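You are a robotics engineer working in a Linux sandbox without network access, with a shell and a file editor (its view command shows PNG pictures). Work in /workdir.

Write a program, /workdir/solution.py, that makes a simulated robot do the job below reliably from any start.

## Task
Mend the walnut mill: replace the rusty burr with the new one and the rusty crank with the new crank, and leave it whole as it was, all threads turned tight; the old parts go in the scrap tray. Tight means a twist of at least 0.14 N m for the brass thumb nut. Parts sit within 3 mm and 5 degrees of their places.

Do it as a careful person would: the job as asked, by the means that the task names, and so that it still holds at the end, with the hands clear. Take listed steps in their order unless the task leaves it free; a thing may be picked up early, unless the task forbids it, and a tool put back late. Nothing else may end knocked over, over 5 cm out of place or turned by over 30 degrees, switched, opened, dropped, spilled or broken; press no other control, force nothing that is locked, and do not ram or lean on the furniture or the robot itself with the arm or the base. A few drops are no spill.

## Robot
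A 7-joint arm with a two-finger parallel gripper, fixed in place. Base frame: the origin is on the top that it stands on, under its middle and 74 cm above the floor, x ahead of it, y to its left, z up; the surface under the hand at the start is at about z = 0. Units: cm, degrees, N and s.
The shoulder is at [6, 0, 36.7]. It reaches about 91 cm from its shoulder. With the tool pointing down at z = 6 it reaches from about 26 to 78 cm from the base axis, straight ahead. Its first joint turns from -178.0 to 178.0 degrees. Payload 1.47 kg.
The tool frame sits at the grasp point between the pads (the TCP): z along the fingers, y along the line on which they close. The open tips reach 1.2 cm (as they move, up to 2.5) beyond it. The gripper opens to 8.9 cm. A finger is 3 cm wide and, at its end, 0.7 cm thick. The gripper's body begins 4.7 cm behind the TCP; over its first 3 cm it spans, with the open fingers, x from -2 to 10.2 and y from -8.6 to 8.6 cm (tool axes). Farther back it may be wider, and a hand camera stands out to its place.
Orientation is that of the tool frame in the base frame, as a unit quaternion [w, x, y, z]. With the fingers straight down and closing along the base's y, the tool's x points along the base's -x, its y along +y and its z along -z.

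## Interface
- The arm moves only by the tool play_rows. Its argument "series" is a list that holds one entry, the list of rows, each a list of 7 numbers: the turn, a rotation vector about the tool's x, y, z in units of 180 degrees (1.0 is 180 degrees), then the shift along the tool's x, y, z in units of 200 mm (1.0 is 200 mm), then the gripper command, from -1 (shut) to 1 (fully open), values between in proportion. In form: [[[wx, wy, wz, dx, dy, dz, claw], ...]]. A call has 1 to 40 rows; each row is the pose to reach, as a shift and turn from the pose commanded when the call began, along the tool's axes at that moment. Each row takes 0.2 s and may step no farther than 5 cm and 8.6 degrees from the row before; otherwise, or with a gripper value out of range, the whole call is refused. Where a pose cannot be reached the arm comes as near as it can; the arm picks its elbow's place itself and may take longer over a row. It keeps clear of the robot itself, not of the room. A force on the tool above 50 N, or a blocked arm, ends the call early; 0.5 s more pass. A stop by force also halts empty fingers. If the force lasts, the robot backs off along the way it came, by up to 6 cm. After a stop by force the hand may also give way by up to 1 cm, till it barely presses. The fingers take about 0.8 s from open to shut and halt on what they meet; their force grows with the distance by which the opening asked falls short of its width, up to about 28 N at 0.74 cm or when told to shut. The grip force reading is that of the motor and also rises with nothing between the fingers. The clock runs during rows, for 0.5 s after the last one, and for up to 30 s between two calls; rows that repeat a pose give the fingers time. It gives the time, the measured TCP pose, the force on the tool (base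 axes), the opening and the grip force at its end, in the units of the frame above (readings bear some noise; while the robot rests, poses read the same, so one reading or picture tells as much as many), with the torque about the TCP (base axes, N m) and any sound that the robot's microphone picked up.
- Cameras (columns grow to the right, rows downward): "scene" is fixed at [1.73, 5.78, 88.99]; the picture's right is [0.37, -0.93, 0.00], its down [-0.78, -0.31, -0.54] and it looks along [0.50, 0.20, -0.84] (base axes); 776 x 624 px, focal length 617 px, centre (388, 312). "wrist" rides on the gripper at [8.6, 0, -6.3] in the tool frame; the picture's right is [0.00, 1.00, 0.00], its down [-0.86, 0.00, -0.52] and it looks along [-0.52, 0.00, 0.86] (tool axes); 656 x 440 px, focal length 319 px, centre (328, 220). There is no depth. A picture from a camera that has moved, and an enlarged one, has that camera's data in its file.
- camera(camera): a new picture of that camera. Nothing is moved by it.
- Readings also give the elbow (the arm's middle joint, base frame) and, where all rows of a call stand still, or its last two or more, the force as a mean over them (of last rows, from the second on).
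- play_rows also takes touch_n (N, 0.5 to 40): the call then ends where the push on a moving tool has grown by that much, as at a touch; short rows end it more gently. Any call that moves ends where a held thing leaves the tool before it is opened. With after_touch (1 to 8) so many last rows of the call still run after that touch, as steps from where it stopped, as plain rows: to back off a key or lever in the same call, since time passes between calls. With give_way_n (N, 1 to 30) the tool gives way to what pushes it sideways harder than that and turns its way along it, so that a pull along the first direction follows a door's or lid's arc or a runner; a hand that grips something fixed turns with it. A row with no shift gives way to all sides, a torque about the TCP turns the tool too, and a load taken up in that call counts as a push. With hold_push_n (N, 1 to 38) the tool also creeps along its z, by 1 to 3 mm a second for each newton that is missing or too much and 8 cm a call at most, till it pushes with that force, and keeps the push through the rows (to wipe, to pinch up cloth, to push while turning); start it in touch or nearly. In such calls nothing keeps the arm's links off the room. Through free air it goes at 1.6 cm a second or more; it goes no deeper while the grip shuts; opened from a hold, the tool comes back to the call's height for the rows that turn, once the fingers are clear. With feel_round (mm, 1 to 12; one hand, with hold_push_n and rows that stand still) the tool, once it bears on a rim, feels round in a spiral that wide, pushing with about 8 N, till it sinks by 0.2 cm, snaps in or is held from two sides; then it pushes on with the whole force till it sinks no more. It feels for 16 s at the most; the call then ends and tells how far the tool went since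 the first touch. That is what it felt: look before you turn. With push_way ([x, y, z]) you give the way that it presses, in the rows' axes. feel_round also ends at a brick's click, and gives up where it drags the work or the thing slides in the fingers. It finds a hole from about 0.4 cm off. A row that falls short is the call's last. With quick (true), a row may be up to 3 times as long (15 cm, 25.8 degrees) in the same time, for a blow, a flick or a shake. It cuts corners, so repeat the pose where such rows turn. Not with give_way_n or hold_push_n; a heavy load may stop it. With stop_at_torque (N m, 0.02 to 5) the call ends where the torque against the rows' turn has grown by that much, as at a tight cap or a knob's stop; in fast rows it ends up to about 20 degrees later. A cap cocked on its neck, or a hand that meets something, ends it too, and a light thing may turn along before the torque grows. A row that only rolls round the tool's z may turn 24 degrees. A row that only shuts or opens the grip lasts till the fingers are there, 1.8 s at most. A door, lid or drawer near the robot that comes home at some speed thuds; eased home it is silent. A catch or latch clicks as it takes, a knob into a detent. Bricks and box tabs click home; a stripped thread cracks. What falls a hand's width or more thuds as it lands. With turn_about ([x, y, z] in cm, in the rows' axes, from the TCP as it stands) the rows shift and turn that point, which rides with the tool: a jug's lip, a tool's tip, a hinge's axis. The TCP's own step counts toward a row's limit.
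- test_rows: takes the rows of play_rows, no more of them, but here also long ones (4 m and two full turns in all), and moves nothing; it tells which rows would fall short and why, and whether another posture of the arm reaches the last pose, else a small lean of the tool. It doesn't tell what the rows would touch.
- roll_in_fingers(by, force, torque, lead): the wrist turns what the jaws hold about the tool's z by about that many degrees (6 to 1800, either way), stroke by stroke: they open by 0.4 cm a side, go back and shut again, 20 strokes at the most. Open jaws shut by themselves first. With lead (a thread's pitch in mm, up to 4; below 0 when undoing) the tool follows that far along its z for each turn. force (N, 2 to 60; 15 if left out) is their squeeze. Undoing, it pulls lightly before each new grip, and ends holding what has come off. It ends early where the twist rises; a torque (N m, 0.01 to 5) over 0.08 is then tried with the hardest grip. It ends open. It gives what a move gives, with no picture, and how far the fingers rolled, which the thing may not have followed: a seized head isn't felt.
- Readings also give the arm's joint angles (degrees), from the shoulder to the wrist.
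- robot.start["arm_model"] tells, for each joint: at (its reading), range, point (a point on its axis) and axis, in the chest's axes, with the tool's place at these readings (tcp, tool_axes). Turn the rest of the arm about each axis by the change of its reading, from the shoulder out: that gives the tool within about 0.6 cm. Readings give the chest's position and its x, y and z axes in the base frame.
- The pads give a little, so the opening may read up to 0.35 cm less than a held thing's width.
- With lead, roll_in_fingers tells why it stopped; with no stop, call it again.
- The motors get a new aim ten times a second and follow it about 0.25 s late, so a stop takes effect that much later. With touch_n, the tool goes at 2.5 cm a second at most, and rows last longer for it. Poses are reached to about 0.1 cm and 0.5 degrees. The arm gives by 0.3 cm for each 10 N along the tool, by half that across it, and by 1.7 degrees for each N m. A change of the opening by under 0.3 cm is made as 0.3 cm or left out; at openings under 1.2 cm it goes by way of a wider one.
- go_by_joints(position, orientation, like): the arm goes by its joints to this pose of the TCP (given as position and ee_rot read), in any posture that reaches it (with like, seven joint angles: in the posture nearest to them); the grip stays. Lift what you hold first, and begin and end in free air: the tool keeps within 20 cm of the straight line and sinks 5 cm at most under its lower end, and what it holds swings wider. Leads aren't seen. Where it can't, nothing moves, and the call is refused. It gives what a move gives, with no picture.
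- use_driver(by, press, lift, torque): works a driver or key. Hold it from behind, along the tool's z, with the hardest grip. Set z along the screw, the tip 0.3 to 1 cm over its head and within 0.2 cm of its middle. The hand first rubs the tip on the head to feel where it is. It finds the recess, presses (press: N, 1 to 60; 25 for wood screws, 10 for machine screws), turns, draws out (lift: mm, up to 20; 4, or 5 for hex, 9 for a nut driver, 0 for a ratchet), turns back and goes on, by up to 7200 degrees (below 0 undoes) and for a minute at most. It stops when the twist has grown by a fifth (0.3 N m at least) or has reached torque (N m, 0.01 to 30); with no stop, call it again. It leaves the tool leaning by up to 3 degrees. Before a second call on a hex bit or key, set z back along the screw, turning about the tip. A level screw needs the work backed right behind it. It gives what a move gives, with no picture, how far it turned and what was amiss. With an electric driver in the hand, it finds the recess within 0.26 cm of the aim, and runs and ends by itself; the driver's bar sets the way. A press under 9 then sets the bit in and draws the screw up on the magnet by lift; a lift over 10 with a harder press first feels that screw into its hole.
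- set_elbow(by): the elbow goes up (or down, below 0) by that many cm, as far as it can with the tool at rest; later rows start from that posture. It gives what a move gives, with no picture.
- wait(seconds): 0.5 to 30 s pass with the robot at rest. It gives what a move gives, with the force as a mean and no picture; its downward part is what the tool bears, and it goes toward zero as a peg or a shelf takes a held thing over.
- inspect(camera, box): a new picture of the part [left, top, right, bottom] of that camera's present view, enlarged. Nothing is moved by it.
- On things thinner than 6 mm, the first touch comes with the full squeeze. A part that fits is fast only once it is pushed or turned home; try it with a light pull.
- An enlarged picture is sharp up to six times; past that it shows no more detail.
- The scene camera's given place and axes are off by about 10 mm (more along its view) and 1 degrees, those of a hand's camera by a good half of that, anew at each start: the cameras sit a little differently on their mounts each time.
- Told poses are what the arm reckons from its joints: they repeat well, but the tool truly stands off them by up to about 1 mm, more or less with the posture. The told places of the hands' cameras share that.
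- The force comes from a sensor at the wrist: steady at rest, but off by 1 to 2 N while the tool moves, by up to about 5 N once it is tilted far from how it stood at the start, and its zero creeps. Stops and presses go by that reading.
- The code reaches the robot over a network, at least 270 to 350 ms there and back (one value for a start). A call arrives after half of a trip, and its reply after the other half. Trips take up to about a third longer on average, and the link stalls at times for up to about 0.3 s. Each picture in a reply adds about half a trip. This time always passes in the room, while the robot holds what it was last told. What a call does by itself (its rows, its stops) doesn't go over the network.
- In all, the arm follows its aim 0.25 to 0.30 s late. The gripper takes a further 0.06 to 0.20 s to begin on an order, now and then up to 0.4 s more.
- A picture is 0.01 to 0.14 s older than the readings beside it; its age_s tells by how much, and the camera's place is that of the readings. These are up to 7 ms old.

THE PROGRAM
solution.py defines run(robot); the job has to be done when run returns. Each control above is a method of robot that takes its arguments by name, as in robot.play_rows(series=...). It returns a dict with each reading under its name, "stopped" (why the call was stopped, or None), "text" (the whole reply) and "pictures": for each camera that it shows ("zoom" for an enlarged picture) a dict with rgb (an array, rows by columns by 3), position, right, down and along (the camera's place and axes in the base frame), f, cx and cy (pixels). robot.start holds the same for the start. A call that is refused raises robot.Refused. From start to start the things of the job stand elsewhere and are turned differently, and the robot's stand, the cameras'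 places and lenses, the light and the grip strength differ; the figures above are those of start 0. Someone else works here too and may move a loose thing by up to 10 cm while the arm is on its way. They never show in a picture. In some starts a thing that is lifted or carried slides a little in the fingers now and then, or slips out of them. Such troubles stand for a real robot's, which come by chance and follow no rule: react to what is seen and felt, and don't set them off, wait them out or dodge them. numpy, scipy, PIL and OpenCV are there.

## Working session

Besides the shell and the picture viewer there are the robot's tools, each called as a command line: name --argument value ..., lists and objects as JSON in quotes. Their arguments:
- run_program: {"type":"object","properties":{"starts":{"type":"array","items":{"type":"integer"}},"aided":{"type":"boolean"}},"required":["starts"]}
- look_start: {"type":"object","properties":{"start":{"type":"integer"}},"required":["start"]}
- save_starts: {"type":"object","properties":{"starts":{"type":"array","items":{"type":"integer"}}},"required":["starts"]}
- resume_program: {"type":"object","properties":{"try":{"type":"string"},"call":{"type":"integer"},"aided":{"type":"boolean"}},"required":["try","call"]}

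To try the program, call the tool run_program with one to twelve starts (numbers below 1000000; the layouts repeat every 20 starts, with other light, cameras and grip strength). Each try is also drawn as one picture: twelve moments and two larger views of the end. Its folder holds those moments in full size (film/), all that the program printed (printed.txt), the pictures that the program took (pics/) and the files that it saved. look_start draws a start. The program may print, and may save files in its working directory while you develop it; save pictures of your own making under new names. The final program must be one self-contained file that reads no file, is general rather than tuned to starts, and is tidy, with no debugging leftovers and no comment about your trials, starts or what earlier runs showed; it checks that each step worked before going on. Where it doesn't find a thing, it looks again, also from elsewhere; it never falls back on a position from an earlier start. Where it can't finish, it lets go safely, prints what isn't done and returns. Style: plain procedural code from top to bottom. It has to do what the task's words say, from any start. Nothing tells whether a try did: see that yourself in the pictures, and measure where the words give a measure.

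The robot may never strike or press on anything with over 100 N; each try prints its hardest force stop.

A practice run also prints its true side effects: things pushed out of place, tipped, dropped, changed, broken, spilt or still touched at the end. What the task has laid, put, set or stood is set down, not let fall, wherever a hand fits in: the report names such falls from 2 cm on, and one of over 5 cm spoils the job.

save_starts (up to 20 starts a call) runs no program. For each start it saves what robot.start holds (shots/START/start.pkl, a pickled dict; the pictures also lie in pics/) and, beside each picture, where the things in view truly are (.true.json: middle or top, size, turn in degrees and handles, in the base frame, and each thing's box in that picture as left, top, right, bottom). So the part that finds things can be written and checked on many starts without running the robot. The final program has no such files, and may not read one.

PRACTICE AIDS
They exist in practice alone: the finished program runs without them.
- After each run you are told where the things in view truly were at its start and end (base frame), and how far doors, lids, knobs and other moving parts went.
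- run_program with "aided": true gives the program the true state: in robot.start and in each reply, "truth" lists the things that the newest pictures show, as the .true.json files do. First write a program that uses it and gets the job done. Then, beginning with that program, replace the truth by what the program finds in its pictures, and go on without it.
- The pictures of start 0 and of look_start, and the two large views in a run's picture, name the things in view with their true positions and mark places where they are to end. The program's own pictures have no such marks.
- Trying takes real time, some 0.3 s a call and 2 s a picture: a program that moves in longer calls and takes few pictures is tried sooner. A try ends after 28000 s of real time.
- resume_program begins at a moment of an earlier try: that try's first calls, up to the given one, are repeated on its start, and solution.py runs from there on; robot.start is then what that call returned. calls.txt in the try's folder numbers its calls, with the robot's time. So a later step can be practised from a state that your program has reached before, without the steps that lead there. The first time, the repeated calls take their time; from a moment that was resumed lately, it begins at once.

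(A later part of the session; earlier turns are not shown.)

```bash
cd /workdir; sed -n 335,365p dev/p3.py; cat dev/p4.py; cat dev/dbg2.py; cat dev/drop.py dev/e15.py dev/e17.py dev/rs.py dev/sm.sh
```

```text
    if misplaced < 30 and red.sum() > 150:
        return True
    go(S.lookout, hand(S.azimuth, 31))
    _, found, new_yaw = look_until("scrap tray", lambda views: find_tray(views, middle, 25), survey(S.lookout, S.azimuth))
    turn = wrap(new_yaw - yaw, 180)
    for name, (p, own_yaw) in [place for place in S.places.items() if in_tray(place[1][0], 0)]:
        S.places[name] = found + spin(UP, turn) @ (p - middle), own_yaw + turn
    return False


def scrap():
    """Sets the held part down in the tray, and looks whether it is there."""
    name = S.held.name
    for _ in range(3):
        _, top, yaw = best_in_tray(name, S.held.offset, S.held.turn, S.held.opening)
        if top is None:
            break
        p, R = carrying(top, spin(UP, yaw))
        go(at(p, max(p[2] + 5, 14)), R)
        if check_tray():
            set_down(top, spin(UP, yaw))
            view, faces = zoom(top, 6), top + model_of(name)[1][:, 0] @ spin(UP, yaw).T
            note("scrapped", name, sample(stuff(view, "rust"), project(view, faces)).mean())
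            if sample(stuff(view, "rust"), project(view, faces)).mean() < 0.2:
                raise Lost(name, top, "is not to be seen in the tray")
            return
    raise Trouble(f"found no room in the tray for the {name}")


def take_for_scrap(name, grips, sag=0):
    """Takes an old part off the spindle or the bench with a grip that also reaches into the tray."""


# ---------------------------------------------------------------- seeing fallen parts

def turned(x, *rings):
    return np.vstack([circle(radius, z, 14)[:, :3] for radius, z in rings]) + [x, 0, 0]


def block(xs, width, zs):
    return np.array(list(itertools.product(xs, (-width / 2, width / 2), zs)), float)


def solids_of(name):
    """The convex pieces of a part, in its own frame; the last one is its hole."""
    if name == "nut":
        return [turned(0, (1.5, 0), (1.5, -1.3)), turned(0, (1.0, -1.2), (1.0, -1.9)), turned(0, (0.43, 0), (0.43, -1.9))]
    if "burr" in name:
        return [turned(0, (1.1, -0.9), (1.1, -5.4)), turned(0, (1.2, -5.3), (2.2, -8.7)),
                block((-0.7, 0.7), 1.4, (0, -1)), turned(0, (0.47, 0), (0.47, -8.7))]
    return [block((-1.4, 1.4), 2.8, (0, -1.1)), block((1.3, 9.1), 1.6, (-0.5, -1.1)),
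            turned(KNOB, (0.6, -0.6), (1.17, 1.0), (1.17, 2.6), (0.7, 3.4)), block((-0.79, 0.79), 1.58, (0, -1.1))]


@functools.lru_cache
def model_of(name):
    """Points on a part's edges, with the edge's run and both faces' normals, and points on its faces."""
    hulls, edges, faces = [spatial.ConvexHull(s) for s in solids_of(name)], [], []
    rng = np.random.default_rng(0)
    for hull in hulls:
        for i, corners in enumerate(hull.points[hull.simplices]):
            normal = hull.equations[i, :3]
            area = np.linalg.norm(np.cross(corners[1] - corners[0], corners[2] - corners[0])) / 2
            faces += [(rng.dirichlet([1, 1, 1]) @ corners, normal) for _ in range(int(area * 2.5 + rng.random()))]
            for k, j in enumerate(hull.neighbors[i]):
                a, b = np.delete(corners, k, axis=0)
                count = int(np.linalg.norm(b - a) / 0.8) + 1
                if j > i and normal @ hull.equations[j, :3] < 0.999:
                    edges += [(a + (b - a) * (t + 0.5) / count, (b - a) / count, normal, hull.equations[j, :3]) for t in range(count)]
    edges, faces = np.array(edges, np.float32), np.array(faces, np.float32)

    def outside(points):
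        return np.all([(points @ h.equations[:, :3].T + h.equations[:, 3]).max(1) > -0.02 for h in hulls[:-1]], axis=0)

    metal = (faces[:, 0, 2] < 0.01) & (np.hypot(*faces[:, 0, :2].T) > 0.5)
    return edges[outside(edges[:, 0])], faces[outside(faces[:, 0]) & metal]


def material_of(name):
    return {"nut": "brass", "new": "steel", "rusty": "rust"}[name.split()[0]]


def clues(view, name, point, blur):
    """A shrunk view, with its match to the part's material and the strength of its edges in eight directions."""
    fine = 26 if name == "nut" else 13
    scale = fine * np.linalg.norm(point - view.origin) / view.f
    small = types.SimpleNamespace(**{**vars(view), "f": view.f * scale, "centre": (view.centre + 0.5) * scale - 0.5})
    small.image = cv2.resize(view.image, None, fx=scale, fy=scale, interpolation=cv2.INTER_AREA)
    dx, dy = (ndimage.gaussian_filter(small.image, (0.7, 0.7, 0), order) for order in ((0, 1, 0), (1, 0, 0)))
    slopes = [ramp(np.linalg.norm(dx * s - dy * c, axis=2), 0.02, 0.14) for c, s, _ in map(way, np.arange(8) * 22.5)]
    small.slopes = ndimage.gaussian_filter(slopes - 0.7 * np.roll(slopes, 4, axis=0), (0, blur, blur))
    small.colour = ndimage.gaussian_filter(stuff(small, material_of(name)), blur)
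    return small


def likeness(views, name, p, Q):
    """How well the part's colour and edges fit the views at each of many poses, and what share of its edges is seen."""
    model = model_of(name)
    edges, faces = (np.einsum("nij,mkj->knmi", Q.astype(np.float32), m, optimize=True) for m in model)
    on_edges, on_faces = edges[0] + p[:, None], faces[0] + p[:, None]
    colour = area = sharp = length = 0
    for v in views:
        sight = p - v.origin
        sight = (sight / np.linalg.norm(sight, axis=1, keepdims=True))[:, None]
        shown = np.maximum(-(faces[1] * sight).sum(2), 0)
        if material_of(name) == "steel":
            # Steel is pale only where it does not mirror the bench.
            shown = shown * ramp(sight[..., 2] + 2 * shown * faces[1, ..., 2], -0.1, 0.3)
        colour, area = colour + (shown * sample(v.colour, project(v, on_faces))).sum(1), area + shown.sum(1)
        one, other = (edges[2] * sight).sum(2) < 0, (edges[3] * sight).sum(2) < 0
        pixels, run = project(v, on_edges), edges[1] @ v.axes[:, :2]
        shown = ((one != other) | one & ((model[0][:, 2] * model[0][:, 3]).sum(1) < 0.5)) * np.linalg.norm(run, axis=2)
        sector = np.round(np.arctan2(run[..., 1], run[..., 0]) * 8 / np.pi).astype(int) % 8
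        x, y = np.moveaxis(np.clip(pixels + 0.5, 0, np.array(v.colour.shape[::-1]) - 1).astype(int), -1, 0)
        sharp, length = sharp + (shown * v.slopes[sector, y, x]).sum(1), length + shown.sum(1)
    lowest = on_edges[..., 2].min(1)
    afloat = 4 * np.maximum(-lowest, 0) + 2 * np.clip(lowest, 0, 1)
    return (0.28 * (colour - 0.4 * area) + sharp - 0.1 * length) / len(views) - afloat, sharp / length * (colour > 0.25 * area)


def fit_fallen(views, name, point, seed=0):
    """The pose of a part that lies anyhow near a point, and the share of its edges that is seen."""
    model, rng = model_of(name), np.random.default_rng(seed)
    spots = point + np.moveaxis(np.mgrid[-5:5:0.3, -5:5:0.3, -5:5:0.3], 0, -1).reshape(-1, 3)
    levels = [[clues(v, name, point, blur) for v in views] for blur in (3.6, 1.5, 0.5)]
    seen = np.sort([sample(v.colour, project(v, spots)) for v in levels[1]], axis=0)
    weight = (seen[:2].mean(0) ** 3 + 1e-6) * (spots[:, 2] > 0) * np.exp(-((spots - point) ** 2).sum(1) / 12)
    count = 4000
    tilt = rng.choice([0, 0, 0, 90, 90, 90, 100, 170, 180, 45, 135], count) + rng.normal(0, 6, count)
    Q = Rotation.from_euler("ZX", np.c_[rng.uniform(0, 360, count), tilt * rng.choice([-1, 1], count)], degrees=True).as_matrix()
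    anchor = model[1][rng.integers(len(model[1]), size=count), 0]
    p = spots[rng.choice(len(spots), count, p=weight / weight.sum())] - np.einsum("nij,nj->ni", Q, anchor)
    middle = model[1][:, 0].mean(0)
    score = np.concatenate([likeness(levels[0], name, p[i:i + 500], Q[i:i + 500])[0] for i in range(0, count, 500)])
    for level, keep, shift, turn, rounds in [(0, 60, 0.6, 14, 5), (1, 24, 0.25, 8, 8), (2, 8, 0.1, 3, 10), (2, 2, 0.04, 1.5, 10)]:
        best = np.argsort(-score)[:keep]
        p, Q = p[best], Q[best]
        for _ in range(rounds):
            size = np.tile(np.linspace(0, 1.3, 14), keep)[:, None]
            p, Q = np.repeat(p + Q @ middle, 14, axis=0), np.repeat(Q, 14, axis=0)
            Q = Rotation.from_rotvec(rng.normal(0, turn, p.shape) * size, degrees=True).as_matrix() @ Q
            p = p + rng.normal(0, shift, p.shape) * size - Q @ middle
            score, share = likeness(levels[level], name, p, Q)
            best = score.reshape(keep, 14).argmax(1) + 14 * np.arange(keep)
            p, Q, score, share = p[best], Q[best], score[best], share[best]
    return p[score.argmax()], Q[score.argmax()], float(share[score.argmax()])


def fresh_spots(name, views):
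    """Where on the bench the part's material has turned up since the first survey, best first."""
    cells = at(S.mill, 0) + np.moveaxis(np.mgrid[-52:52:0.5, -52:52:0.5, 1:10:1.25], 0, -1)
    kind, fresh = material_of(name), []
    known = [[(*S.mill[:2], 5.5, 12.7), (*S.mill[:2], 1.5, NUT_TOP)]]
    known += [posts_of(other) for other in S.places if other not in ("mill", "tray", name) and material_of(other) == kind]
    for now, before in zip(views, S.first_survey):
        seen = stuff(now, kind)
        for posts in known:
            outline = np.vstack([circle(r + 0.5, z, 12)[:, :3] + [x, y, 0] for x, y, r, top in posts for z in (top, max(top - 6, 0))])
            cv2.fillConvexPoly(seen, cv2.convexHull(project(now, outline).astype(np.int32)), 0)
        change = sample(seen, project(now, cells)) - sample(ndimage.maximum_filter(stuff(before, kind), 5), project(before, cells))
        fresh.append(ndimage.gaussian_filter(np.maximum(change, 0), (2, 2, 0)))
    fresh = np.sort(fresh, axis=0)
    score, found = (fresh[-2] + fresh[:-2].sum(0) / 2) * (1 - 0.01 * cells[..., 2]), []
    while score.max() > 0.15 and len(found) < 3:
        found.append(cells[np.unravel_index(score.argmax(), score.shape)])
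        score[np.linalg.norm((cells - found[-1])[..., :2], axis=-1) < 9] = 0
    return found


import pickle, copy, sys, traceback
np.set_printoptions(precision=2,suppress=True,linewidth=250)
LOG=[]; TXT=open('log.txt','w'); NCALL=[0]; TRUTH={}
def fmt(a): return '%.2f'%a if isinstance(a,(float,np.floating)) else str(a)
def note(*a):
    print('%d t%.0f'%(NCALL[0],S.reply.get('time_s',0)),*[fmt(x) for x in a],file=TXT,flush=True)
    if a[0] in('STEP','LOST'): save()
def save():
    pickle.dump(LOG,open('log.pkl','wb')); pickle.dump(STATES,open('states.pkl','wb'))
STATES={}
def state():
    d={k:copy.deepcopy(v) for k,v in vars(S).items() if k not in('robot','room','eye','dbg','reply','views','seen','first_survey')}
    d['eye']={k:v for k,v in vars(S.eye).items() if k!='image'}
    if hasattr(S,'room') and STATES.get('roomid')!=id(S.room): STATES['roomid']=id(S.room); STATES['heights']=(S.room==0).sum(2).astype(np.uint8)
    d['position']=S.reply['position']
    return d
class Proxy:
    def __init__(s,r): s.r=r; s.start=r.start; s.Refused=r.Refused
    def __getattr__(s,n):
        def call(**k):
            if hasattr(S,'eye'): STATES[NCALL[0]]=state()
            out=getattr(s.r,n)(**k); NCALL[0]+=1
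            who=[f.name for f in traceback.extract_stack()[-6:-1]]
            if n in('camera','inspect'):
                pic=list(out['pictures'].values())[0]; p,R=pose_of(S.reply)
                LOG.append(dict(name=who[-2],who=who,call=NCALL[0],pic={k:v for k,v in pic.items() if k!='rgb'},png=cv2.imencode('.png',np.asarray(pic['rgb']))[1],truth=out.get('truth'),p=p,R=R,gap=S.reply['finger_gap'],mount=S.mount.copy(),held=copy.deepcopy(vars(S.held)) if S.held else None,wood=getattr(S,'wood',None),places=copy.deepcopy(getattr(S,'places',None))))
                for t in out.get('truth') or []:
                    o=TRUTH.get(t['name']); key=lambda t:(t.get('centre') or t.get('top'),t['yaw'],t.get('tilt'))
                    if o and key(o)!=key(t): print('      T',NCALL[0],t['name'],*key(t),file=TXT,flush=True)
                    TRUTH[t['name']]=t
                    if S.held and t['name']=={'nut':'brass thumb nut'}.get(S.held.name,S.held.name):
                        q,Q=held_pose(); c={'nut':[0,0,-0.95],'burr':[0,0,-4.35],'crank':[4.05,0,1.15]}[kind_of(S.held.name)]
                        print('      H',NCALL[0],S.held.name,R.T@(np.array(t['centre'])-q-Q@c),'tilt',t.get('tilt'),'exp %.0f'%np.degrees(np.arccos(min(1,Q[2,2]))),'yaw %.0f'%wrap(t['yaw']-bearing(Q[:,0])),file=TXT,flush=True)
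            else:
                p,R=pose_of(out) if 'position' in out else (0,np.eye(3))
                print(NCALL[0],n,'/'.join(who[-4:-1]),'t',out.get('time_s'),p,Rotation.from_matrix(R@np.diag([1,-1,-1])).as_euler('ZYX',degrees=True).round(1),'F',out.get('force'),'M',out.get('moment'),'gap',out.get('finger_gap'),np.round(out.get('joint angles',[])).astype(int).tolist(),out['stopped'] or '',file=MOV,flush=True)
                if out['stopped'] and not any(w in out['stopped'] for w in('as was asked','torque')): note('STOPPED',out['stopped'])
                if S.held and n=='play_rows' and 'go' in who[-2:] and not out['stopped']: S.reply=out; s.camera(camera='wrist')
            return out
        return call
MOV=open('moves.txt','w')
_run=run
def run(robot):
    try: _run(Proxy(robot))
    finally: save()

def restore(robot):
    import base64,zlib
    opts=pickle.loads(zlib.decompress(base64.b64decode(STATE)))
    d=min(opts,key=lambda d:np.linalg.norm(np.array(d['position'])-robot.start['position']))
    vars(S).update(d); S.robot=Proxy(robot); S.reply=robot.start
    S.eye=types.SimpleNamespace(**d['eye'],image=np.zeros((440,656,3),np.float32))
    S.room=ndimage.distance_transform_edt(np.arange(60)>=d['heights'][...,None])
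    NCALL[0]=d['call']
    for k,v in dict(origin={},tumbled={},done=set(),setbacks=0,shifts=0,tried=[]).items(): vars(S).setdefault(k,v)
    if 'first' in d: S.first_survey=[view_of(dict(pic,rgb=cv2.imdecode(jpg,1))) for pic,jpg in d['first']]

# practice only: let the held part fall at a random row of its carry
import random
DROP=dict(armed=None,rng=None)
_play=play
def play(poses,gap=None,**options):
    a=DROP['armed']
    if a and S.held and S.held.name==a['name'] and not options and S.p[2]>a.get('minz',0):
        who=[f.name for f in traceback.extract_stack()[-5:-1]]
        if 'travel' in who[-1:] and len(poses)>3:
            k=min(len(poses)-1,int(a['frac']*len(poses))); DROP['armed']=None
            poses=poses if len(poses)<=40 else poses[:40]; k=min(k,38); rows=[[*map(float,Rotation.from_matrix(S.R.T@R).as_rotvec()/np.pi),*map(float,S.R.T@(p-S.p)/20),-1. if i<k-2 else (S.held.width+1.5)/4.45-1] for i,(p,R) in enumerate(poses[:k+2][:40])]
            held,S.held=S.held,None
            S.reply=S.robot.play_rows(series=[rows]); S.p,S.R=poses[:k+2][:40][-1]
            _play([(S.p,S.R)],gap=0)
            note('DROPPED',held.name,k,len(poses),S.p)
            raise Lost(held.name,S.p,"slipped out of the fingers")
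    return _play(poses,gap,**options)

# practice: drop parts during their carries, then let the real recovery work
_begin=begin
def begin(robot):
    _begin(robot); DROP['rng']=random.Random(int(np.asarray(robot.start['pictures']['scene']['rgb']).sum())); DROP['seen']=set()
def _armed(step,fn,name):
    def f():
        DROP['armed']=None
        if step not in DROP['seen'] and DROP['rng'].random()<PDROP.get(step,0.45): DROP['armed']=dict(name=name,frac=DROP['rng'].uniform(0.1,1.0))
        DROP['seen'].add(step)
        try: fn()
        finally: DROP['armed']=None
    return f
PDROP={}
for _s,_n in {"nut off":"nut","rusty crank":"rusty crank","rusty burr":"rusty burr","new burr":"new burr","new crank":"new crank","nut":"nut"}.items():
    STEPS[_s]=_armed(_s,STEPS[_s],_n)

_look=look_round
def run(robot):
    restore(robot)
    try:
        S.held=None; S.done=set(DONE0); S.setbacks=1
        recover(NAME0,S.p); seat_hopper()
        note('RECOVERED')
        if GO_ON: mend()
        note('DONE')
    except Trouble as e: print(e)
    finally: save()
DONE0=[]; NAME0='nut'; GO_ON=False
# usage: rs.py run:call ...   -> dev/state.py
import sys,pickle,zlib,base64,os,re,types
sys.path.insert(0,'/workdir/dev')
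from off import *
out=[]
for a in sys.argv[1:]:
    run,call=a.split(':'); call=int(call); f=f'/workdir/runs/{run}/states.pkl'
    if os.path.exists(f):
        D=pickle.load(open(f,'rb')); d=D[call]; d['heights']=D['heights']
    else:
        L=load(run); e=[e for e in L if e['call']<=call][-1]; w=[e for e in L if e['pic']['rgb'].shape[0]==440 and e['pic']['f']<400][0]
        eye=view_of(w['pic']); eye.origin,eye.axes=w['R'].T@(eye.origin-w['p']),w['R'].T@eye.axes
        line=[l for l in open(f'/workdir/runs/{run}/moves.txt') if l.startswith(f'{call} ')][0]
        pos,eul=[np.array(x.split(),float) for x in re.findall(r'\[([^\]]*)\]',line)[:2]]
        mill,yaw=e['places']['mill']
        sq=[l for l in open(f'/workdir/runs/{run}/log.txt') if 'burr seated' in l]
        d=dict(eye={k:v for k,v in vars(eye).items() if k!='image'},mount=e['mount'],wood=e['wood'],places=e['places'],mill=mill,yaw=yaw,position=pos,p=pos,R=Rotation.from_euler('ZYX',eul,degrees=True).as_matrix()@np.diag([1,-1,-1]),gap=0,
            held=types.SimpleNamespace(**e['held']) if e['held'] else None,heights=np.zeros((121,121),np.uint8)+(np.arange(121)==0),corner=np.round(at(mill,0))-[60,60,0])
        if sq:
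            m=re.search(r'\[([^\]]*)\] (\S+)',sq[0]); d['square']=at(mill,BURR_TOP)+np.array(m[1].split(),float),yaw+float(m[2])
    if os.environ.get('FIRST'): d['first']=[({k:(v.tolist() if hasattr(v,'tolist') else v) for k,v in e['pic'].items() if k!='rgb'},cv2.imencode('.jpg',e['pic']['rgb'],[1,92,cv2.IMWRITE_JPEG_SAMPLING_FACTOR,cv2.IMWRITE_JPEG_SAMPLING_FACTOR_444])[1]) for e in load(run) if e['name']=='survey'][:6]
    d['call']=call; out.append(d)
open('/workdir/dev/state.py','w').write('\nSTATE=%r\n'%base64.b64encode(zlib.compress(pickle.dumps(out))))
# summary of runs: sm.sh 050
for d in /workdir/runs/$1_*; do echo "== $(basename $d) $(cat $d/printed.txt | tail -3)"; grep -E "$2" $d/log.txt | cut -c1-150; done
```

```bash
cd /workdir; cat dev/p2.py
```

```text
# ---------------------------------------------------------------- pictures

def view_of(picture, on_hand=True):
    image = np.log(cv2.GaussianBlur(np.asarray(picture["rgb"], np.float32), (0, 0), 0.7) + 6)
    return types.SimpleNamespace(
        image=image, on_hand=on_hand, origin=np.array(picture["position"], float), f=picture["f"],
        axes=np.array([picture["right"], picture["down"], picture["along"]], float).T,
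        centre=np.array([picture["cx"], picture["cy"]], float) - 0.5)


def lens(view, mount=None):
    """The camera's place and axes, with the measured error of its mount taken out."""
    mount = (S.mount if mount is None else mount) * view.on_hand
    return view.origin + view.axes @ mount[:3], view.axes @ spin(mount[3:], 1)


def project(view, points, mount=None):
    origin, axes = lens(view, mount)
    d = (points - origin) @ axes
    return view.centre + view.f * d[..., :2] / np.maximum(d[..., 2:], 0.1)


def sample(image, pixels):
    flat = pixels.reshape(-1, 2).astype(np.float32)
    rows = np.resize(flat, (len(flat) // 1024 + 1, 1024, 2))
    values = cv2.remap(image, rows, None, cv2.INTER_LINEAR, borderMode=cv2.BORDER_CONSTANT)
    return values.reshape(-1, *image.shape[2:])[:len(flat)].reshape(*pixels.shape[:-1], *image.shape[2:])


def ramp(x, low, high):
    return np.clip((x - low) / (high - low), 0, 1).astype(np.float32)


def tints(view):
    """Brightness, redness and blueness on a log scale."""
    r, g, b = np.moveaxis(view.image, -1, 0)
    return np.stack([g, r - g, b - g])


def measure_wood(views):
    """The bench is the commonest warm colour; every other colour is judged against it."""
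    t = np.hstack([tints(v)[:, ::4, ::4].reshape(3, -1) for v in views])
    t = t[:, t[1] - t[2] > 0.2]
    t = t[:, t[0] > np.median(t[0]) - 0.1]
    S.wood = np.median(t, axis=1).astype(np.float32)


def stuff(view, kind):
    """How much each pixel looks like the material, from 0 to 1."""
    light, red, blue = tints(view) - S.wood[:, None, None]
    if kind == "brass":
        return ramp(-blue, 0.15, 0.35) * ramp(-abs(red - 0.03), -0.25, -0.15)
    if kind == "steel":
        return ramp(blue - red, 0.12, 0.4) * ramp(light, -0.7, -0.3) * ramp(red, -0.45, -0.35)
    if kind == "rust":
        return ramp(red, 0.08, 0.2) * ramp(-red, -0.55, -0.42) * ramp(-light, 0.15, 0.35)
    if kind == "red":
        return ramp(red, 0.33, 0.45) * ramp(blue, 0.05, 0.15)
    if kind == "enamel":
        return ramp(blue - red, 0.1, 0.2) * ramp(-light, -0.25, -0.05)
    return ramp(-abs(red), -0.09, -0.05) * ramp(-abs(blue), -0.13, -0.08) * ramp(light, -0.9, -0.6)


# ---------------------------------------------------------------- finding things

def box(x, y, length, width):
    return (abs(x) < length / 2) & (abs(y) < width / 2)


def crank_shape(x, y):
    body = box(x, y, 2.8, 2.8) | box(x - 4.0, y, 5.4, 1.6)
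    round_it = box(x, y, 4.6, 4.6) | box(x - 4.0, y, 5.4, 3.6)
    hole = box(x, y, 1.4, 1.4)
    return [(body & ~box(x, y, 1.6, 1.6), 1), (round_it & ~body, -1.3), (hole, -0.3)]


def ring_shape(inner, outer, clear):
    def shape(x, y):
        r = np.hypot(x, y)
        return [((r >= inner) & (r < outer), 1), ((r > outer + 0.4) & (r < clear), -0.8), (r < inner - 0.1, -0.3)]
    return shape


def tray_shape(x, y):
    return [(box(x, y, 19, 14), 1), (box(x, y, 23, 18) & ~box(x, y, 19.5, 14.5), -0.7)]


def match(views, kind, shape, size, centre, span, cell, yaws=(0,)):
    """Scores a flat shape at every spot within span of centre and every yaw, over the best two views."""
    half, pad = int(span / cell), int(size / cell)
    x, y = np.meshgrid(*[np.arange(-half - pad, half + pad + 1) * cell] * 2, indexing="ij")
    spots = centre + np.stack([x, y, 0 * x], -1)
    maps = [sample(stuff(v, kind), project(v, spots)) for v in views]
    x, y = x[half:-half, half:-half], y[half:-half, half:-half]
    scores = []
    for yaw in yaws:
        c, s, _ = way(yaw)
        kernel = sum(weight * part / max(part.sum(), 1) for part, weight in shape(c * x + s * y, c * y - s * x))
        each = np.sort([cv2.matchTemplate(m, kernel.astype(np.float32), cv2.TM_CCORR) for m in maps], axis=0)
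        scores.append(each[-2:].mean(0))
    return np.array(scores), spots[pad:-pad, pad:-pad]


def peaks(scores, spots, yaws=(0,), count=3):
    """The best few (score, place, yaw), each at least 4 cm from the others."""
    best, found = scores.max(0), []
    for _ in range(count):
        i = np.unravel_index(best.argmax(), best.shape)
        found.append((float(best[i]), spots[i], float(yaws[scores[:, i[0], i[1]].argmax()])))
        best[np.linalg.norm(spots - spots[i], axis=-1) < 4] = -1
    return found


def find_nut_on_mill(views, centre):
    nut, spots = match(views, "brass", ring_shape(0.5, 1.45, 2.8), 3, at(centre, NUT_TOP), 45, 0.3)
    bowl, _ = match(views, "enamel", ring_shape(3.2, 5.2, 7.5), 8, at(centre, 12), 45, 0.3)
    return [f for f in peaks(np.minimum(nut, 1.5 * bowl), spots) if f[0] > 0.3]


def find_nut(views, centre, span, cell=0.3):
    return peaks(*match(views, "brass", ring_shape(0.5, 1.45, 2.8), 3, centre, span, cell))


def find_burr(views, centre, span, cell=0.2):
    return peaks(*match(views, "steel", ring_shape(0.5, 1.05, 2.2), 2.4, at(centre, 8.3), span, cell))


def find_crank(views, centre, span, cell=0.35, kind="steel"):
    yaws = np.arange(0, 360, 6)
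    return peaks(*match(views, kind, crank_shape, 7.5, centre, span, cell, yaws), yaws)


def find_tray(views, centre, span):
    yaws = np.arange(0, 180, 3)
    return [f for f in peaks(*match(views, "red", tray_shape, 15, at(centre, 2.0), span, 0.5, yaws), yaws) if f[0] > 0.4]


# ---------------------------------------------------------------- fitting edges

def circle(radius, z, count=40):
    normals = np.array([way(a) for a in np.arange(count) * 360 / count])
    return np.hstack([normals * radius + z * UP, normals])


def line(a, b, z, count=10):
    a, b = at(a, z), at(b, z)
    normal = np.cross(b - a, UP) / np.linalg.norm(b - a)
    return np.array([[*(a + (b - a) * t), *normal] for t in np.linspace(0.1, 0.9, count)])


def square(side, z, count=10):
    corners = [way(a) * side / np.sqrt(2) for a in range(45, 406, 90)]
    return np.vstack([line(a, b, z, count) for a, b in zip(corners, corners[1:])])


def crank_edges(hole=True):
    arm = [line([1.8, y], [6.0, y], -0.5, 14) for y in (-0.8, 0.8)]
    return np.vstack([square(2.8, 0), square(1.58, 0), *arm] if hole else arm)


def fit_edges(views, edges, p, R, slack, reach=(0.25, 0.12, 0.07), axes=None):
    """Moves a model's edges onto those in the views.

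    slack is how far the pose may be off: three shifts and three turns, along the model's own axes
    unless others are given. Gives the pose and the share of the edge points that found an edge.
    """
    slack, axes = np.array(slack, float), R if axes is None else axes

    def posed(x):
        return p + axes @ (x[:3] * slack[:3]), spin(axes @ (x[3:] * slack[3:]), 1) @ R

    def misses(x):
        q, Q = posed(x)
        points = q + edges[:, :3] @ Q.T
        return np.concatenate([((project(v, points) - hit) * normal).sum(1) * weight for v, hit, normal, weight in seen])

    x = np.zeros(6)
    for width in reach:
        q, Q = posed(x)
        points, normals = q + edges[:, :3] @ Q.T, edges[:, 3:] @ Q.T
        tangents = np.cross(Q[:, 2], normals)
        seen = []
        for v in views:
            here = project(v, points)
            along = project(v, points + 0.02 * tangents) - here
            normal = along[:, ::-1] * [1, -1] / np.linalg.norm(along, axis=1, keepdims=True)
            scale = v.f / np.linalg.norm(q - lens(v)[0])
            steps = np.arange(-width - 0.04, width + 0.041, 0.01)
            pixels = here[:, None] + normal[:, None] * steps[:, None] * scale
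            profile = np.mean([sample(v.image, pixels + k * along[:, None]) for k in (-2, -1, 0, 1, 2)], axis=0)
            slope = np.linalg.norm(ndimage.gaussian_filter1d(profile, 2.0, axis=1, order=1), axis=2)[:, 4:-4] * 5
            best = (slope * np.exp(-0.5 * (steps[4:-4] / width) ** 2)).argmax(1)
            within = np.all((here > 3) & (here < np.array(v.image.shape[1::-1]) - 4), axis=1)
            weight = ramp(slope[np.arange(len(best)), best], 0.03, 0.12) * within
            seen.append((v, here + normal * steps[4:-4][best, None] * scale, normal, weight / scale))
        x = optimize.least_squares(lambda x: np.r_[misses(x), x * width / 8], x, loss="cauchy", f_scale=width / 3).x
    strong = np.concatenate([s[3] > 0.3 * s[3].max() for s in seen])
    return (*posed(x), float(np.mean(strong & (abs(misses(x)) < 0.04))))


def find_hole(view, p, radius):
    """The middle of the round hole near p."""
    x, y = np.meshgrid(*[np.arange(-0.8, 0.81, 0.04)] * 2)
    spots = p + np.stack([x.ravel(), y.ravel(), 0 * x.ravel()], -1)
    rim = circle(radius, 0, 24)
    outside, inside = (sample(view.image, project(view, spots[:, None] + rim[:, :3] + k * rim[:, 3:])) for k in (0.08, -0.08))
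    return spots[np.minimum(np.linalg.norm(outside - inside, axis=2), 0.5).mean(1).argmax()]


def fit_nut(view, guess, span=1.6, slack=0):
    """The middle of the nut's top face, seen from above."""
    score, p, _ = peaks(*match([view], "brass", ring_shape(0.5, 1.45, 2.4), 2.5, guess, span, 0.08), count=1)[0]
    p, _, share = fit_edges([view], circle(0.43, 0), find_hole(view, p, 0.43), np.eye(3), [0.3, 0.3, slack, 0, 0, 0], (0.1, 0.07))
    return p, share * (score > 0.3)


def calibrate(views, guess):
    """Finds the hand camera's mounting error and the spindle's place from views of the nut."""
    for _ in range(2):
        fits = [(v, *fit_nut(v, guess, slack=0.5)) for v in views]
        marks = [(v, project(v, p)) for v, p, share in fits if share > 0.5]
        if len(marks) < 6:
            return None

        def misses(x):
            nut = at(x[6:], NUT_TOP)
            off = [(project(v, nut, x[:6]) - mark) * np.linalg.norm(nut - v.origin) / v.f for v, mark in marks]
            return np.r_[np.ravel(off), x[:6] * 0.03 / 0.5]

        x = optimize.least_squares(misses, np.r_[S.mount, guess[:2]]).x
        x = optimize.least_squares(misses, x, loss="soft_l1", f_scale=0.05).x
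        S.mount, guess = x[:6], at(x[6:], NUT_TOP)
    S.dbg = misses(x)[:-6], [f[2] for f in fits]
    return guess if np.median(abs(misses(x))) < 0.08 else None


def crank_direction(views, nut):
    """The yaw of the rusty crank on the mill."""
    yaws = np.arange(0, 360, 2)
    arm = np.array([[r, y, 0] for r in np.arange(2.4, 6.6, 0.3) for y in (-0.6, 0, 0.6)])
    spots = at(nut, SHOULDER_TOP + 0.6) + np.array([arm @ spin(UP, yaw).T for yaw in yaws])
    score = np.mean([sample(stuff(v, "rust"), project(v, spots)).mean(1) for v in views], axis=0)
    R = spin(UP, yaws[ndimage.gaussian_filter1d(score, 1.5, mode="wrap").argmax()])
    _, R, share = fit_edges(views, crank_edges(hole=False), at(nut, SHOULDER_TOP + 1.1), R, [0, 0.05, 0, 0, 0, 10])
    return bearing(R[:, 0]), min(share, 2 * score.max())


def contrast(views, edges, poses, width):
    """How sharp the views are across a model's edges, for each of the poses."""
    points = np.array([p + edges[:, :3] @ R.T for p, R in poses])
    normals = np.array([edges[:, 3:] @ R.T for _, R in poses])
    total = 0
    for v in views:
        across = np.array([sample(v.image, project(v, points + k * width * normals)) for k in (-1, -0.5, 0, 0.5, 1)])
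        total = total + np.minimum(np.linalg.norm(np.diff(across, axis=0), axis=-1).sum(0), 0.4).mean(1)
    return total / len(views)


def burr_edges(view, p, R):
    """The edges of the burr's top, and the half of its shoulder that faces the camera."""
    shoulder = circle(1.1, -0.9)
    return np.vstack([circle(0.475, 0), square(1.4, 0), shoulder[shoulder[:, 3:] @ (R.T @ (view.origin - p)) > 0]])


def square_yaw(views, p):
    """The yaw along which the sides of the burr's square smear least."""
    yaws, score = np.arange(0, 90, 0.5), 0
    side = np.array([[[a, b, 0] for b in np.linspace(-0.5, 0.5, 21)] for a in np.arange(0.56, 0.9, 0.015)])
    spots = p + np.array([[side @ spin(UP, yaw + k).T for k in (0, 90, 180, 270)] for yaw in yaws])
    for v in views:
        profiles = sample(v.image, project(v, spots)).mean(3)
        score = score + np.sqrt((np.diff(profiles, axis=2) ** 2).sum((2, 3))).sum(1)
    return float(yaws[ndimage.gaussian_filter1d(score, 2, mode="wrap").argmax()])


def fit_burr(view, guess, span=1.2):
    """The middle of the burr's top face and the yaw of its square."""
    _, p, _ = peaks(*match([view], "steel", ring_shape(0.5, 1.05, 2.0), 2.1, guess - 0.3 * UP, span, 0.06), count=1)[0]
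    p = find_hole(view, at(p, guess[2]), 0.475)
    R = spin(UP, square_yaw([view], p))
    p, R, share = fit_edges([view], burr_edges(view, p, R), p, R, [0.3, 0.3, 0, 0, 0, 0], (0.1, 0.06))
    return p, bearing(R[:, 0]), share


def fit_crank(views, guess, yaw, span=1.2):
    """The middle of the hub's top face and the yaw of the arm."""
    yaws = yaw + np.arange(-12, 13, 2)
    _, p, yaw = peaks(*match(views[-1:], "steel", crank_shape, 7.5, guess - 0.2 * UP, span, 0.1, yaws), yaws, 1)[0]
    p, R, share = fit_edges(views, crank_edges(), at(p, guess[2]), spin(UP, yaw), [0.5, 0.5, 0, 0, 0, 5])
    return p, bearing(R[:, 0]), share


# ---------------------------------------------------------------- free room

def ray(view, pixels):
    origin, axes = lens(view)
    d = np.c_[(pixels - view.centre) / view.f, np.ones(len(pixels))] @ axes.T
    return origin, d / np.linalg.norm(d, axis=1, keepdims=True)


def surface_points(views):
    """Points in space that two views agree on."""
    sift, points = cv2.SIFT_create(1500), [np.zeros((0, 3))]
    marks = [sift.detectAndCompute(np.clip(np.exp(v.image[..., 1] - S.wood[0]) * 130, 0, 255).astype(np.uint8), None)
             for v in views]
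    for i, j in itertools.combinations(range(len(views)), 2):
        if min(len(marks[i][0]), len(marks[j][0])) < 2 or np.linalg.norm(views[i].origin - views[j].origin) < 8:
            continue
        pairs = [m for m, n in cv2.BFMatcher().knnMatch(marks[i][1], marks[j][1], k=2) if m.distance < 0.8 * n.distance]
        a, u = ray(views[i], np.array([marks[i][0][m.queryIdx].pt for m in pairs]).reshape(-1, 2))
        b, v = ray(views[j], np.array([marks[j][0][m.trainIdx].pt for m in pairs]).reshape(-1, 2))
        n = np.cross(u, v)
        size = np.maximum((n * n).sum(1), 1e-9)
        reach = (np.cross(b - a, v) * n).sum(1) / size
        points.append((a + u * reach[:, None])[(abs(n @ (b - a)) < 0.25 * np.sqrt(size)) & (size > 0.02)])
    return np.vstack(points)


def leaning_board(points):
    """The plane z = ax + by + c of a large sloping face, such as a leaflet's, and the points on it."""
    points = points[(points[:, 2] > 2) & (points[:, 2] < 32)]
    rows, best = np.c_[points[:, :2], np.ones(len(points))], np.zeros(len(points), bool)
    for three in np.random.default_rng(0).integers(0, max(len(points), 1), (400 * (len(points) > 30), 3)):
        plane = np.linalg.lstsq(rows[three], points[three, 2], rcond=None)[0]
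        on = abs(rows @ plane - points[:, 2]) < 0.7
        if on.sum() > best.sum() and 0.4 < np.hypot(*plane[:2]) < 4:
            best = on
    if best.sum() < 30:
        return None, None
    return np.linalg.lstsq(rows[best], points[best, 2], rcond=None)[0], points[best]


def map_room(views, known):
    """Maps the distance to whatever stands round the mill, apart from the known things.

    A line of sight that ends on bare bench runs through free room.
    """
    S.corner = np.round(at(S.mill, 0)) - [60, 60, 0]
    cells = S.corner + np.moveaxis(np.mgrid[:121, :121, :30], 0, -1)
    free, seen = np.zeros((2, *cells.shape[:3]), bool)
    for v in views:
        patches, _ = ndimage.label(ndimage.binary_opening(ndimage.binary_closing(stuff(v, "wood") > 0.5, iterations=2), iterations=3))
        bench = (patches > 0) & (np.bincount(patches.ravel())[patches] > 2500)
        values = sample(np.where(bench, 2, 1).astype(np.float32), project(v, cells))
        free |= values > 1.9
        seen |= values > 0.9
    ground = cells[:, :, 0]
    standing = ndimage.binary_opening(~free[..., 0] & (post_distance(ground, known) > 1.5), np.ones((3, 3)))
    heights = ((seen & ~free) * np.arange(1, 31)).max(2) * ndimage.binary_dilation(standing) + 0.0
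    heights[standing] = np.maximum(heights[standing], 1)
    heights[np.linalg.norm(ground, axis=-1) < 27] = np.minimum(heights, 10)[np.linalg.norm(ground, axis=-1) < 27]
    plane, on_it = leaning_board(surface_points(views))
    if plane is not None:
        near = spatial.cKDTree(on_it[:, :2]).query(ground[..., :2])[0] < 14
        heights[near] = np.minimum(heights, np.maximum(ground[..., :2] @ plane[:2] + plane[2] + 0.5, 1))[near]
    S.dbg = heights, plane, on_it
    S.room = ndimage.distance_transform_edt(np.arange(60) >= heights[..., None])


def post_distance(points, posts):
    """The distance to the nearest of some upright cylinders, each given as x, y, radius and top."""
    posts = np.reshape(posts, (-1, 4))
    beside = np.linalg.norm(points[..., None, :2] - posts[:, :2], axis=-1) - posts[:, 2]
    return np.hypot(np.maximum(beside, 0), np.maximum(points[..., None, 2] - posts[:, 3], 0)).min(-1, initial=99)


def posts_of(name):
    """A rough outline of a known thing where it stands now."""
    p, yaw = S.places[name]
    if name in S.tumbled:
        local = [(x, y, 0.5, p[2] + z) for x, y, z in S.tumbled[name]]
    elif name == "mill":
        base = [(x, y, 2.0, 1.6) for x in (-4.6, -2, 2, 4.6) for y in (-3.1, 0, 3.1)]
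        local = [(0, 0, 5.5, 12.7), (0, 0, 1.5, 16.3), (0, -4.8, 1.9, 5.5), *base]
    elif name == "tray":
        local = [(x, y, 0.7, 2.9) for x in np.linspace(-9.2, 9.2, 15) for y in np.linspace(-6.7, 6.7, 11)
                 if abs(x) > 9 or abs(y) > 6.5]
    elif "crank" in name:
        local = [(0, 0, 1.9, p[2]), (3, 0, 1.3, p[2]), (5.5, 0, 1.3, p[2]), (8.4, 0, 1.3, p[2] + 3.4)]
    elif "burr" in name:
        local = [(0, 0, 1.1, p[2]), (0, 0, 2.2, p[2] - 5)]
    else:
        local = [(0, 0, 1.5, p[2])]
    return [(*(p + spin(UP, yaw) @ [x, y, 0])[:2], radius, top) for x, y, radius, top in local]


def room_at(points, ignore=()):
    """The distance from each point to the nearest thing on the bench."""
    mapped = ndimage.map_coordinates(S.room, np.moveaxis(points - S.corner, -1, 0), order=1, mode="nearest") - 0.5
    return np.minimum(mapped, post_distance(points, [c for name in S.places if name not in ignore for c in posts_of(name)]))


@functools.lru_cache
def hand_points(gap, spacing=2.2):
    """Points on the outside of the fingers, their links, the camera, the body and the wrist, in the tool frame."""
    half, tip = gap / 2, tip_length(gap)
    blocks = [((-1.5, 1.5), (half, half + 0.9), (tip, tip - 1.2)), ((-1.6, 1.6), (half, half + 2.0), (0, -2.5)),
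              ((-2, 2), (0, 5.9 + 0.31 * gap), (-4.4, -8)), ((4, 10.3), (0, 4.8), (-4.7, -10)),
              ((-6.1, -2), (0, 3.5), (-6.5, -12)), ((-3.8, 3.8), (0, 5.4), (-5, -19)), ((-5.5, 5.5), (0, 5.5), (-19, -31))]
    points = np.array([p for block in blocks for p in itertools.product(
        *[np.linspace(a, b, int(abs(b - a) / spacing) + 2) for a, b in block])])
    return np.vstack([points, points * [1, -1, 1]])
```

```bash
cd /workdir; grep -n -E "pull|nut touches|slid nut|look nut|STEP|LOST|DROPPED|twist" runs/070_start232/log.txt | tail -30; grep -h "nut touches" runs/0[4-7]*/log.txt | tail -50
```

```text
14:101 t222 DROPPED rusty crank 7 14 [56.81 25.08 21.38]
15:101 t222 LOST the rusty crank slipped out of the fingers
29:192 t443 STEP rusty crank
36:207 t485 STEP rusty burr
38:215 t507 DROPPED rusty burr 4 13 [53.74 23.61 24.52]
39:215 t507 LOST the rusty burr slipped out of the fingers
49:289 t674 STEP rusty burr
56:303 t712 STEP new burr
62:316 t733 DROPPED new burr 4 15 [44.23  7.01 22.71]
63:316 t733 LOST the new burr slipped out of the fingers
67:357 t806 STEP new burr
79:387 t865 STEP new crank
88:406 t900 LOST the new crank slipped out of the fingers
95:473 t1038 STEP new crank
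102:484 t1059 LOST the new crank slipped out of the fingers
106:528 t1139 STEP new crank
118:553 t1190 STEP nut
121:561 t1202 look nut [44.14 34.    1.9 ] 30.00 1.00
122:563 t1204 look nut [44.12 34.01  1.9 ] 30.00 1.00
124:571 t1221 DROPPED nut 17 24 [47.33 18.41 22.66]
125:571 t1221 LOST the nut slipped out of the fingers
137:689 t1476 STEP nut
139:692 t1482 LOST the new crank is not to be seen on the mill
149:793 t1709 STEP new crank
161:818 t1769 STEP nut
164:822 t1778 look nut [36.96 31.12  1.9 ] 44.85 1.00
165:824 t1780 look nut [36.95 31.1   1.9 ] 44.85 1.00
169:833 t1798 slid nut [0. 0.] 0.88
170:834 t1801 nut touches [0.   0.   0.08] [0.4, -1.0, 1.2]
171:838 t1812 pull 4.25 0.16
177 t384 nut touches [-0.   -0.05 -0.06] [-0.2, -0.2, 0.4]
203 t418 nut touches [ 0.01 -0.02 -0.07] [-1.7, -0.8, 0.1]
185 t406 nut touches [-0.03  0.09 -0.08] [0.2, 0.5, -0.4]
188 t423 nut touches [ 0.02  0.06 -0.17] [0.7, 1.5, -0.3]
208 t433 nut touches [0.   0.08 0.1 ] [-0.4, 0.2, 0.4]
216 t425 nut touches [ 0.    0.   -0.09] [1.2, 0.5, -1.6]
191 t402 nut touches [ 0.    0.   -0.06] [-0.1, 1.3, -0.7]
207 t421 nut touches [ 0.    0.   -0.17] [-1.0, -1.6, 0.1]
214 t428 nut touches [ 0.    0.   -0.12] [0.4, 0.3, 0.0]
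191 t391 nut touches [ 0.    0.   -0.04] [1.0, 1.0, 0.5]
217 t442 nut touches [ 0.    0.   -0.07] [-1.3, 0.0, 0.1]
214 t443 nut touches [0.  0.  0.1] [0.5, 1.1, 0.2]
187 t398 nut touches [ 0.    0.   -0.11] [0.6, -0.3, -0.1]
184 t393 nut touches [ 0.    0.   -0.07] [-0.6, -0.7, 0.2]
196 t412 nut touches [ 0.  0. -0.] [-0.5, 0.6, -0.2]
186 t391 nut touches [ 0.   0.  -0.1] [1.3, 1.2, 0.3]
344 t756 nut touches [0.   0.   0.12] [0.3, 2.2, -0.5]
178 t381 nut touches [ 0.    0.   -0.08] [-0.2, 0.4, 0.0]
259 t544 nut touches [ 0.    0.   -0.11] [2.2, 3.5, 0.8]
189 t384 nut touches [ 0.   0.  -0.1] [0.3, 0.2, -0.6]
187 t399 nut touches [ 0.    0.   -0.13] [-0.3, -0.3, 0.4]
196 t412 nut touches [ 0.    0.   -0.05] [0.5, -0.1, 0.7]
221 t465 nut touches [ 0.    0.   -0.08] [-0.1, -0.7, -0.2]
184 t379 nut touches [ 0.    0.   -0.09] [0.1, -0.5, 0.1]
324 t678 nut touches [ 0.    0.   -0.06] [-1.7, -0.8, 0.5]
353 t798 nut touches [0.   0.   0.02] [0.5, 0.8, 0.5]
193 t411 nut touches [ 0.    0.   -0.13] [1.4, -0.3, -1.5]
515 t1040 nut touches [ 0.    0.   -0.08] [-0.1, -1.1, 0.1]
336 t711 nut touches [ 0.    0.   -0.13] [1.3, 0.9, -0.1]
569 t1182 nut touches [0.   0.   0.08] [-0.3, -0.1, -1.5]
491 t1076 nut touches [ 0.    0.   -0.08] [-0.4, -0.5, 0.4]
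369 t788 nut touches [ 0.    0.   -0.08] [-1.3, 1.0, 0.3]
389 t845 nut touches [0.   0.   0.11] [0.9, 0.4, -0.6]
1184 t2463 nut touches [ 0.    0.   -0.22] [1.7, -2.4, 0.0]
834 t1801 nut touches [0.   0.   0.08] [0.4, -1.0, 1.2]
```

```bash
cd /workdir; awk '$1>=828 && $1<=860' runs/070_start232/moves.txt | cut -c1-260; tail -40 runs/070_start232/log.txt | cut -c1-200
```

```text
829 play_rows pick_up/move/play t 1788.8 [36.96 31.04  4.91] [45.   0.1  0. ] F [0.3, -1.3, -0.2] M [0.18, 0.03, -0.03] gap 2.96 [34, 29, 9, 134, -14, 18, 10] 
830 play_rows go/travel/play t 1794.8 [47.34 16.23 20.07] [166.4   0.    0. ] F [0.5, -1.2, 0.0] M [0.16, 0.06, -0.02] gap 2.96 [4, 6, 18, 132, -3, 42, -143] 
831 play_rows start_nut/move/play t 1796.4 [47.35 16.21 20.1 ] [166.4   0.1  -0. ] F [0.5, -1.2, -0.1] M [0.16, 0.05, -0.02] gap 2.96 [4, 6, 18, 132, -3, 42, -143] 
832 play_rows start_nut/move/play t 1798.1 [47.36 16.23 18.76] [166.4   0.1  -0. ] F [0.7, -1.1, 0.1] M [0.15, 0.08, -0.02] gap 2.96 [4, 8, 18, 133, -4, 39, -142] 
834 play_rows touch/move/play t 1801.0 [47.37 16.24 18.19] [166.4   0.    0. ] F [0.4, -1.0, 1.2] M [0.15, 0.03, -0.02] gap 2.92 [4, 9, 18, 133, -4, 38, -142] stopped in row 8: the force on the tool changed by as much as was asked; the commanded pose now lies 
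835 play_rows start_nut/move/play t 1802.1 [47.37 16.24 18.19] [166.4   0.    0. ] F [0.1, -0.9, 1.1] M [0.14, 0.02, -0.02] gap 2.92 [4, 9, 18, 133, -4, 38, -142] 
836 play_rows start_nut/stroke/play t 1807.9 [47.36 16.12 18.18] [-123.8   -0.2    0.1] F [0.3, -2.0, 4.3] M [0.15, 0.08, -0.02] gap 2.92 [28, 8, -6, 133, 1, 38, 144] 
837 play_rows on_thread/move/play t 1809.4 [47.36 16.14 18.18] [-123.7   -0.2    0.1] F [0.3, -1.7, 4.3] M [0.14, 0.09, -0.02] gap 2.92 [28, 8, -6, 133, 1, 38, 144] 
838 play_rows on_thread/move/play t 1811.5 [47.37 16.17 18.38] [-123.3   -0.1    0.2] F [0.4, -1.4, 0.2] M [0.2, 0.04, -0.03] gap 2.92 [28, 8, -6, 133, 1, 39, 144] 
839 play_rows on_thread/move/play t 1812.5 [47.37 16.18 18.16] [-123.3   -0.1    0.2] F [-0.4, -1.6, 3.3] M [0.16, 0.06, -0.02] gap 2.92 [28, 8, -6, 133, 1, 38, 144] 
840 play_rows let_go/fingers/play t 1814.0 [47.36 16.17 17.99] [-123.3   -0.1    0.2] F [0.7, -1.3, 0.8] M [0.18, 0.08, -0.02] gap 4.16 [28, 9, -6, 133, 1, 38, 144] 
841 play_rows tighten/move/play t 1815.1 [47.36 16.17 17.99] [-123.3   -0.1    0.2] F [0.4, -1.3, 0.9] M [0.18, 0.03, -0.01] gap 4.16 [28, 9, -6, 133, 1, 38, 144] 
842 play_rows tighten/stroke/play t 1818.5 [47.32 16.22 18.03] [166.6   0.    0.1] F [0.1, -1.1, 0.8] M [0.15, 0.0, -0.03] gap 4.16 [1, 9, 20, 133, -5, 38, -141] 
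843 play_rows tighten/move/play t 1820.0 [47.32 16.21 18.03] [166.3   0.    0.1] F [0.5, -1.2, 0.7] M [0.16, 0.05, -0.02] gap 4.16 [1, 9, 20, 133, -5, 38, -141] 
844 play_rows take_hold/fingers/play t 1822.1 [47.32 16.21 18.02] [166.3   0.    0.1] F [0.4, -1.3, 0.7] M [0.18, 0.04, -0.03] gap 0.0 [1, 9, 20, 133, -5, 38, -141] 
845 play_rows take_hold/fingers/play t 1823.8 [47.32 16.2  18.02] [166.3   0.    0.1] F [0.3, -1.2, 0.9] M [0.17, 0.03, -0.02] gap 4.24 [1, 9, 20, 133, -5, 38, -141] 
846 play_rows run/move/play t 1825.6 [47.33 16.18 26.03] [166.3   0.    0.1] F [0.5, -1.3, 0.6] M [0.18, 0.06, -0.03] gap 4.24 [1, 0, 21, 129, 0, 52, -145] 
644 t1372 fallen nut [37.66 32.59  1.49] [38.25 31.86  1.61] tilt 90 0.61
644 t1372 any grip 0.43 [38.03 31.75  3.43] [ 45.1   44.75   3.43 -93.3    6.7   -7.32] 2.90 4.10 [0.02 0.5  0.87]
      T 664 brass thumb nut [37.0, 31.1, 1.0] 8.0 0
678 t1450 fallen nut [37.89 31.62  1.28] [36.97 31.12  1.92] tilt 1 0.61
689 t1476 hopper [-0.06  0.05 -0.12] 2.25 0.60
689 t1476 STEP nut
692 t1482 crank yaw 19.55 0.14
692 t1482 LOST the new crank is not to be seen on the mill
724 t1533 fallen new crank [47.33 16.26 12.  ] [45.11 13.18  6.86] tilt 162 0.22
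724 t1533 fallen new crank [47.33 16.26 12.  ] [48.48 20.29 11.6 ] tilt 43 0.21
724 t1533 fallen new crank [47.33 16.26 12.  ] [47.94 20.94  9.24] tilt 161 0.21
739 t1573 fallen new crank [35.44 28.49  1.1 ] [37.38 30.92  1.45] tilt 95 0.00
751 t1604 fallen new crank [37.33 -2.74  1.  ] [34.95 -5.91  1.5 ] tilt 90 0.59
751 t1604 any grip 0.93 [36.7   2.37  3.27] [ 30.79   4.41   3.27 150.4   -1.33 -10.2 ] 2.35 3.55 [ 0.   -0.26  0.97]
      T 772 new crank [37.0, 2.4, 2.3] -28.0 0
778 t1678 fallen new crank [38.87  1.84  2.14] [33.2   4.29  1.09] tilt 2 0.53
793 t1709 hopper [-0.03  0.1  -0.12] 2.16 0.60
793 t1709 STEP new crank
793 t1709 grip new crank ('hub ends', -90, 0) 2.25
797 t1722 look new crank [33.3   4.32  1.1 ] -27.96 0.94
799 t1724 look new crank [33.28  4.33  1.1 ] -27.55 0.94
      T 804 new crank [36.9, 2.5, 2.3] -28.0 0
      H 804 new crank [-0.06 -0.   -0.05] tilt 0 exp 0 yaw -0
      T 809 new crank [44.4, 13.5, 16.6] -136.0 2
      H 809 new crank [-0.01 -0.    0.19] tilt 2 exp 0 yaw -0
809 t1750 slid new crank [ 0.05 -0.03] 0.63
811 t1755 lowered [0. 0. 0.] 0.08 [0.6, -1.5, 1.1]
      T 817 new crank [44.3, 13.2, 15.0] -136.0 10
817 t1766 crank hangs [ 0.05 -0.2  -0.21] [-135.71    9.26   -2.58] 0.79
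818 t1769 STEP nut
820 t1774 crank yaw -1.28 0.96
820 t1774 grip nut ('nut', 45, 0) 2.50
822 t1778 look nut [36.96 31.12  1.9 ] 44.85 1.00
824 t1780 look nut [36.95 31.1   1.9 ] 44.85 1.00
      H 828 nut [ 0.03 -0.02 -0.05] tilt 0 exp 0 yaw -37
      T 833 brass thumb nut [47.3, 16.3, 16.8] 129.0 0
      H 833 nut [ 0.06  0.05 -0.  ] tilt 0 exp 0 yaw -37
833 t1798 slid nut [0. 0.] 0.88
834 t1801 nut touches [0.   0.   0.08] [0.4, -1.0, 1.2]
838 t1812 pull 4.25 0.16
```

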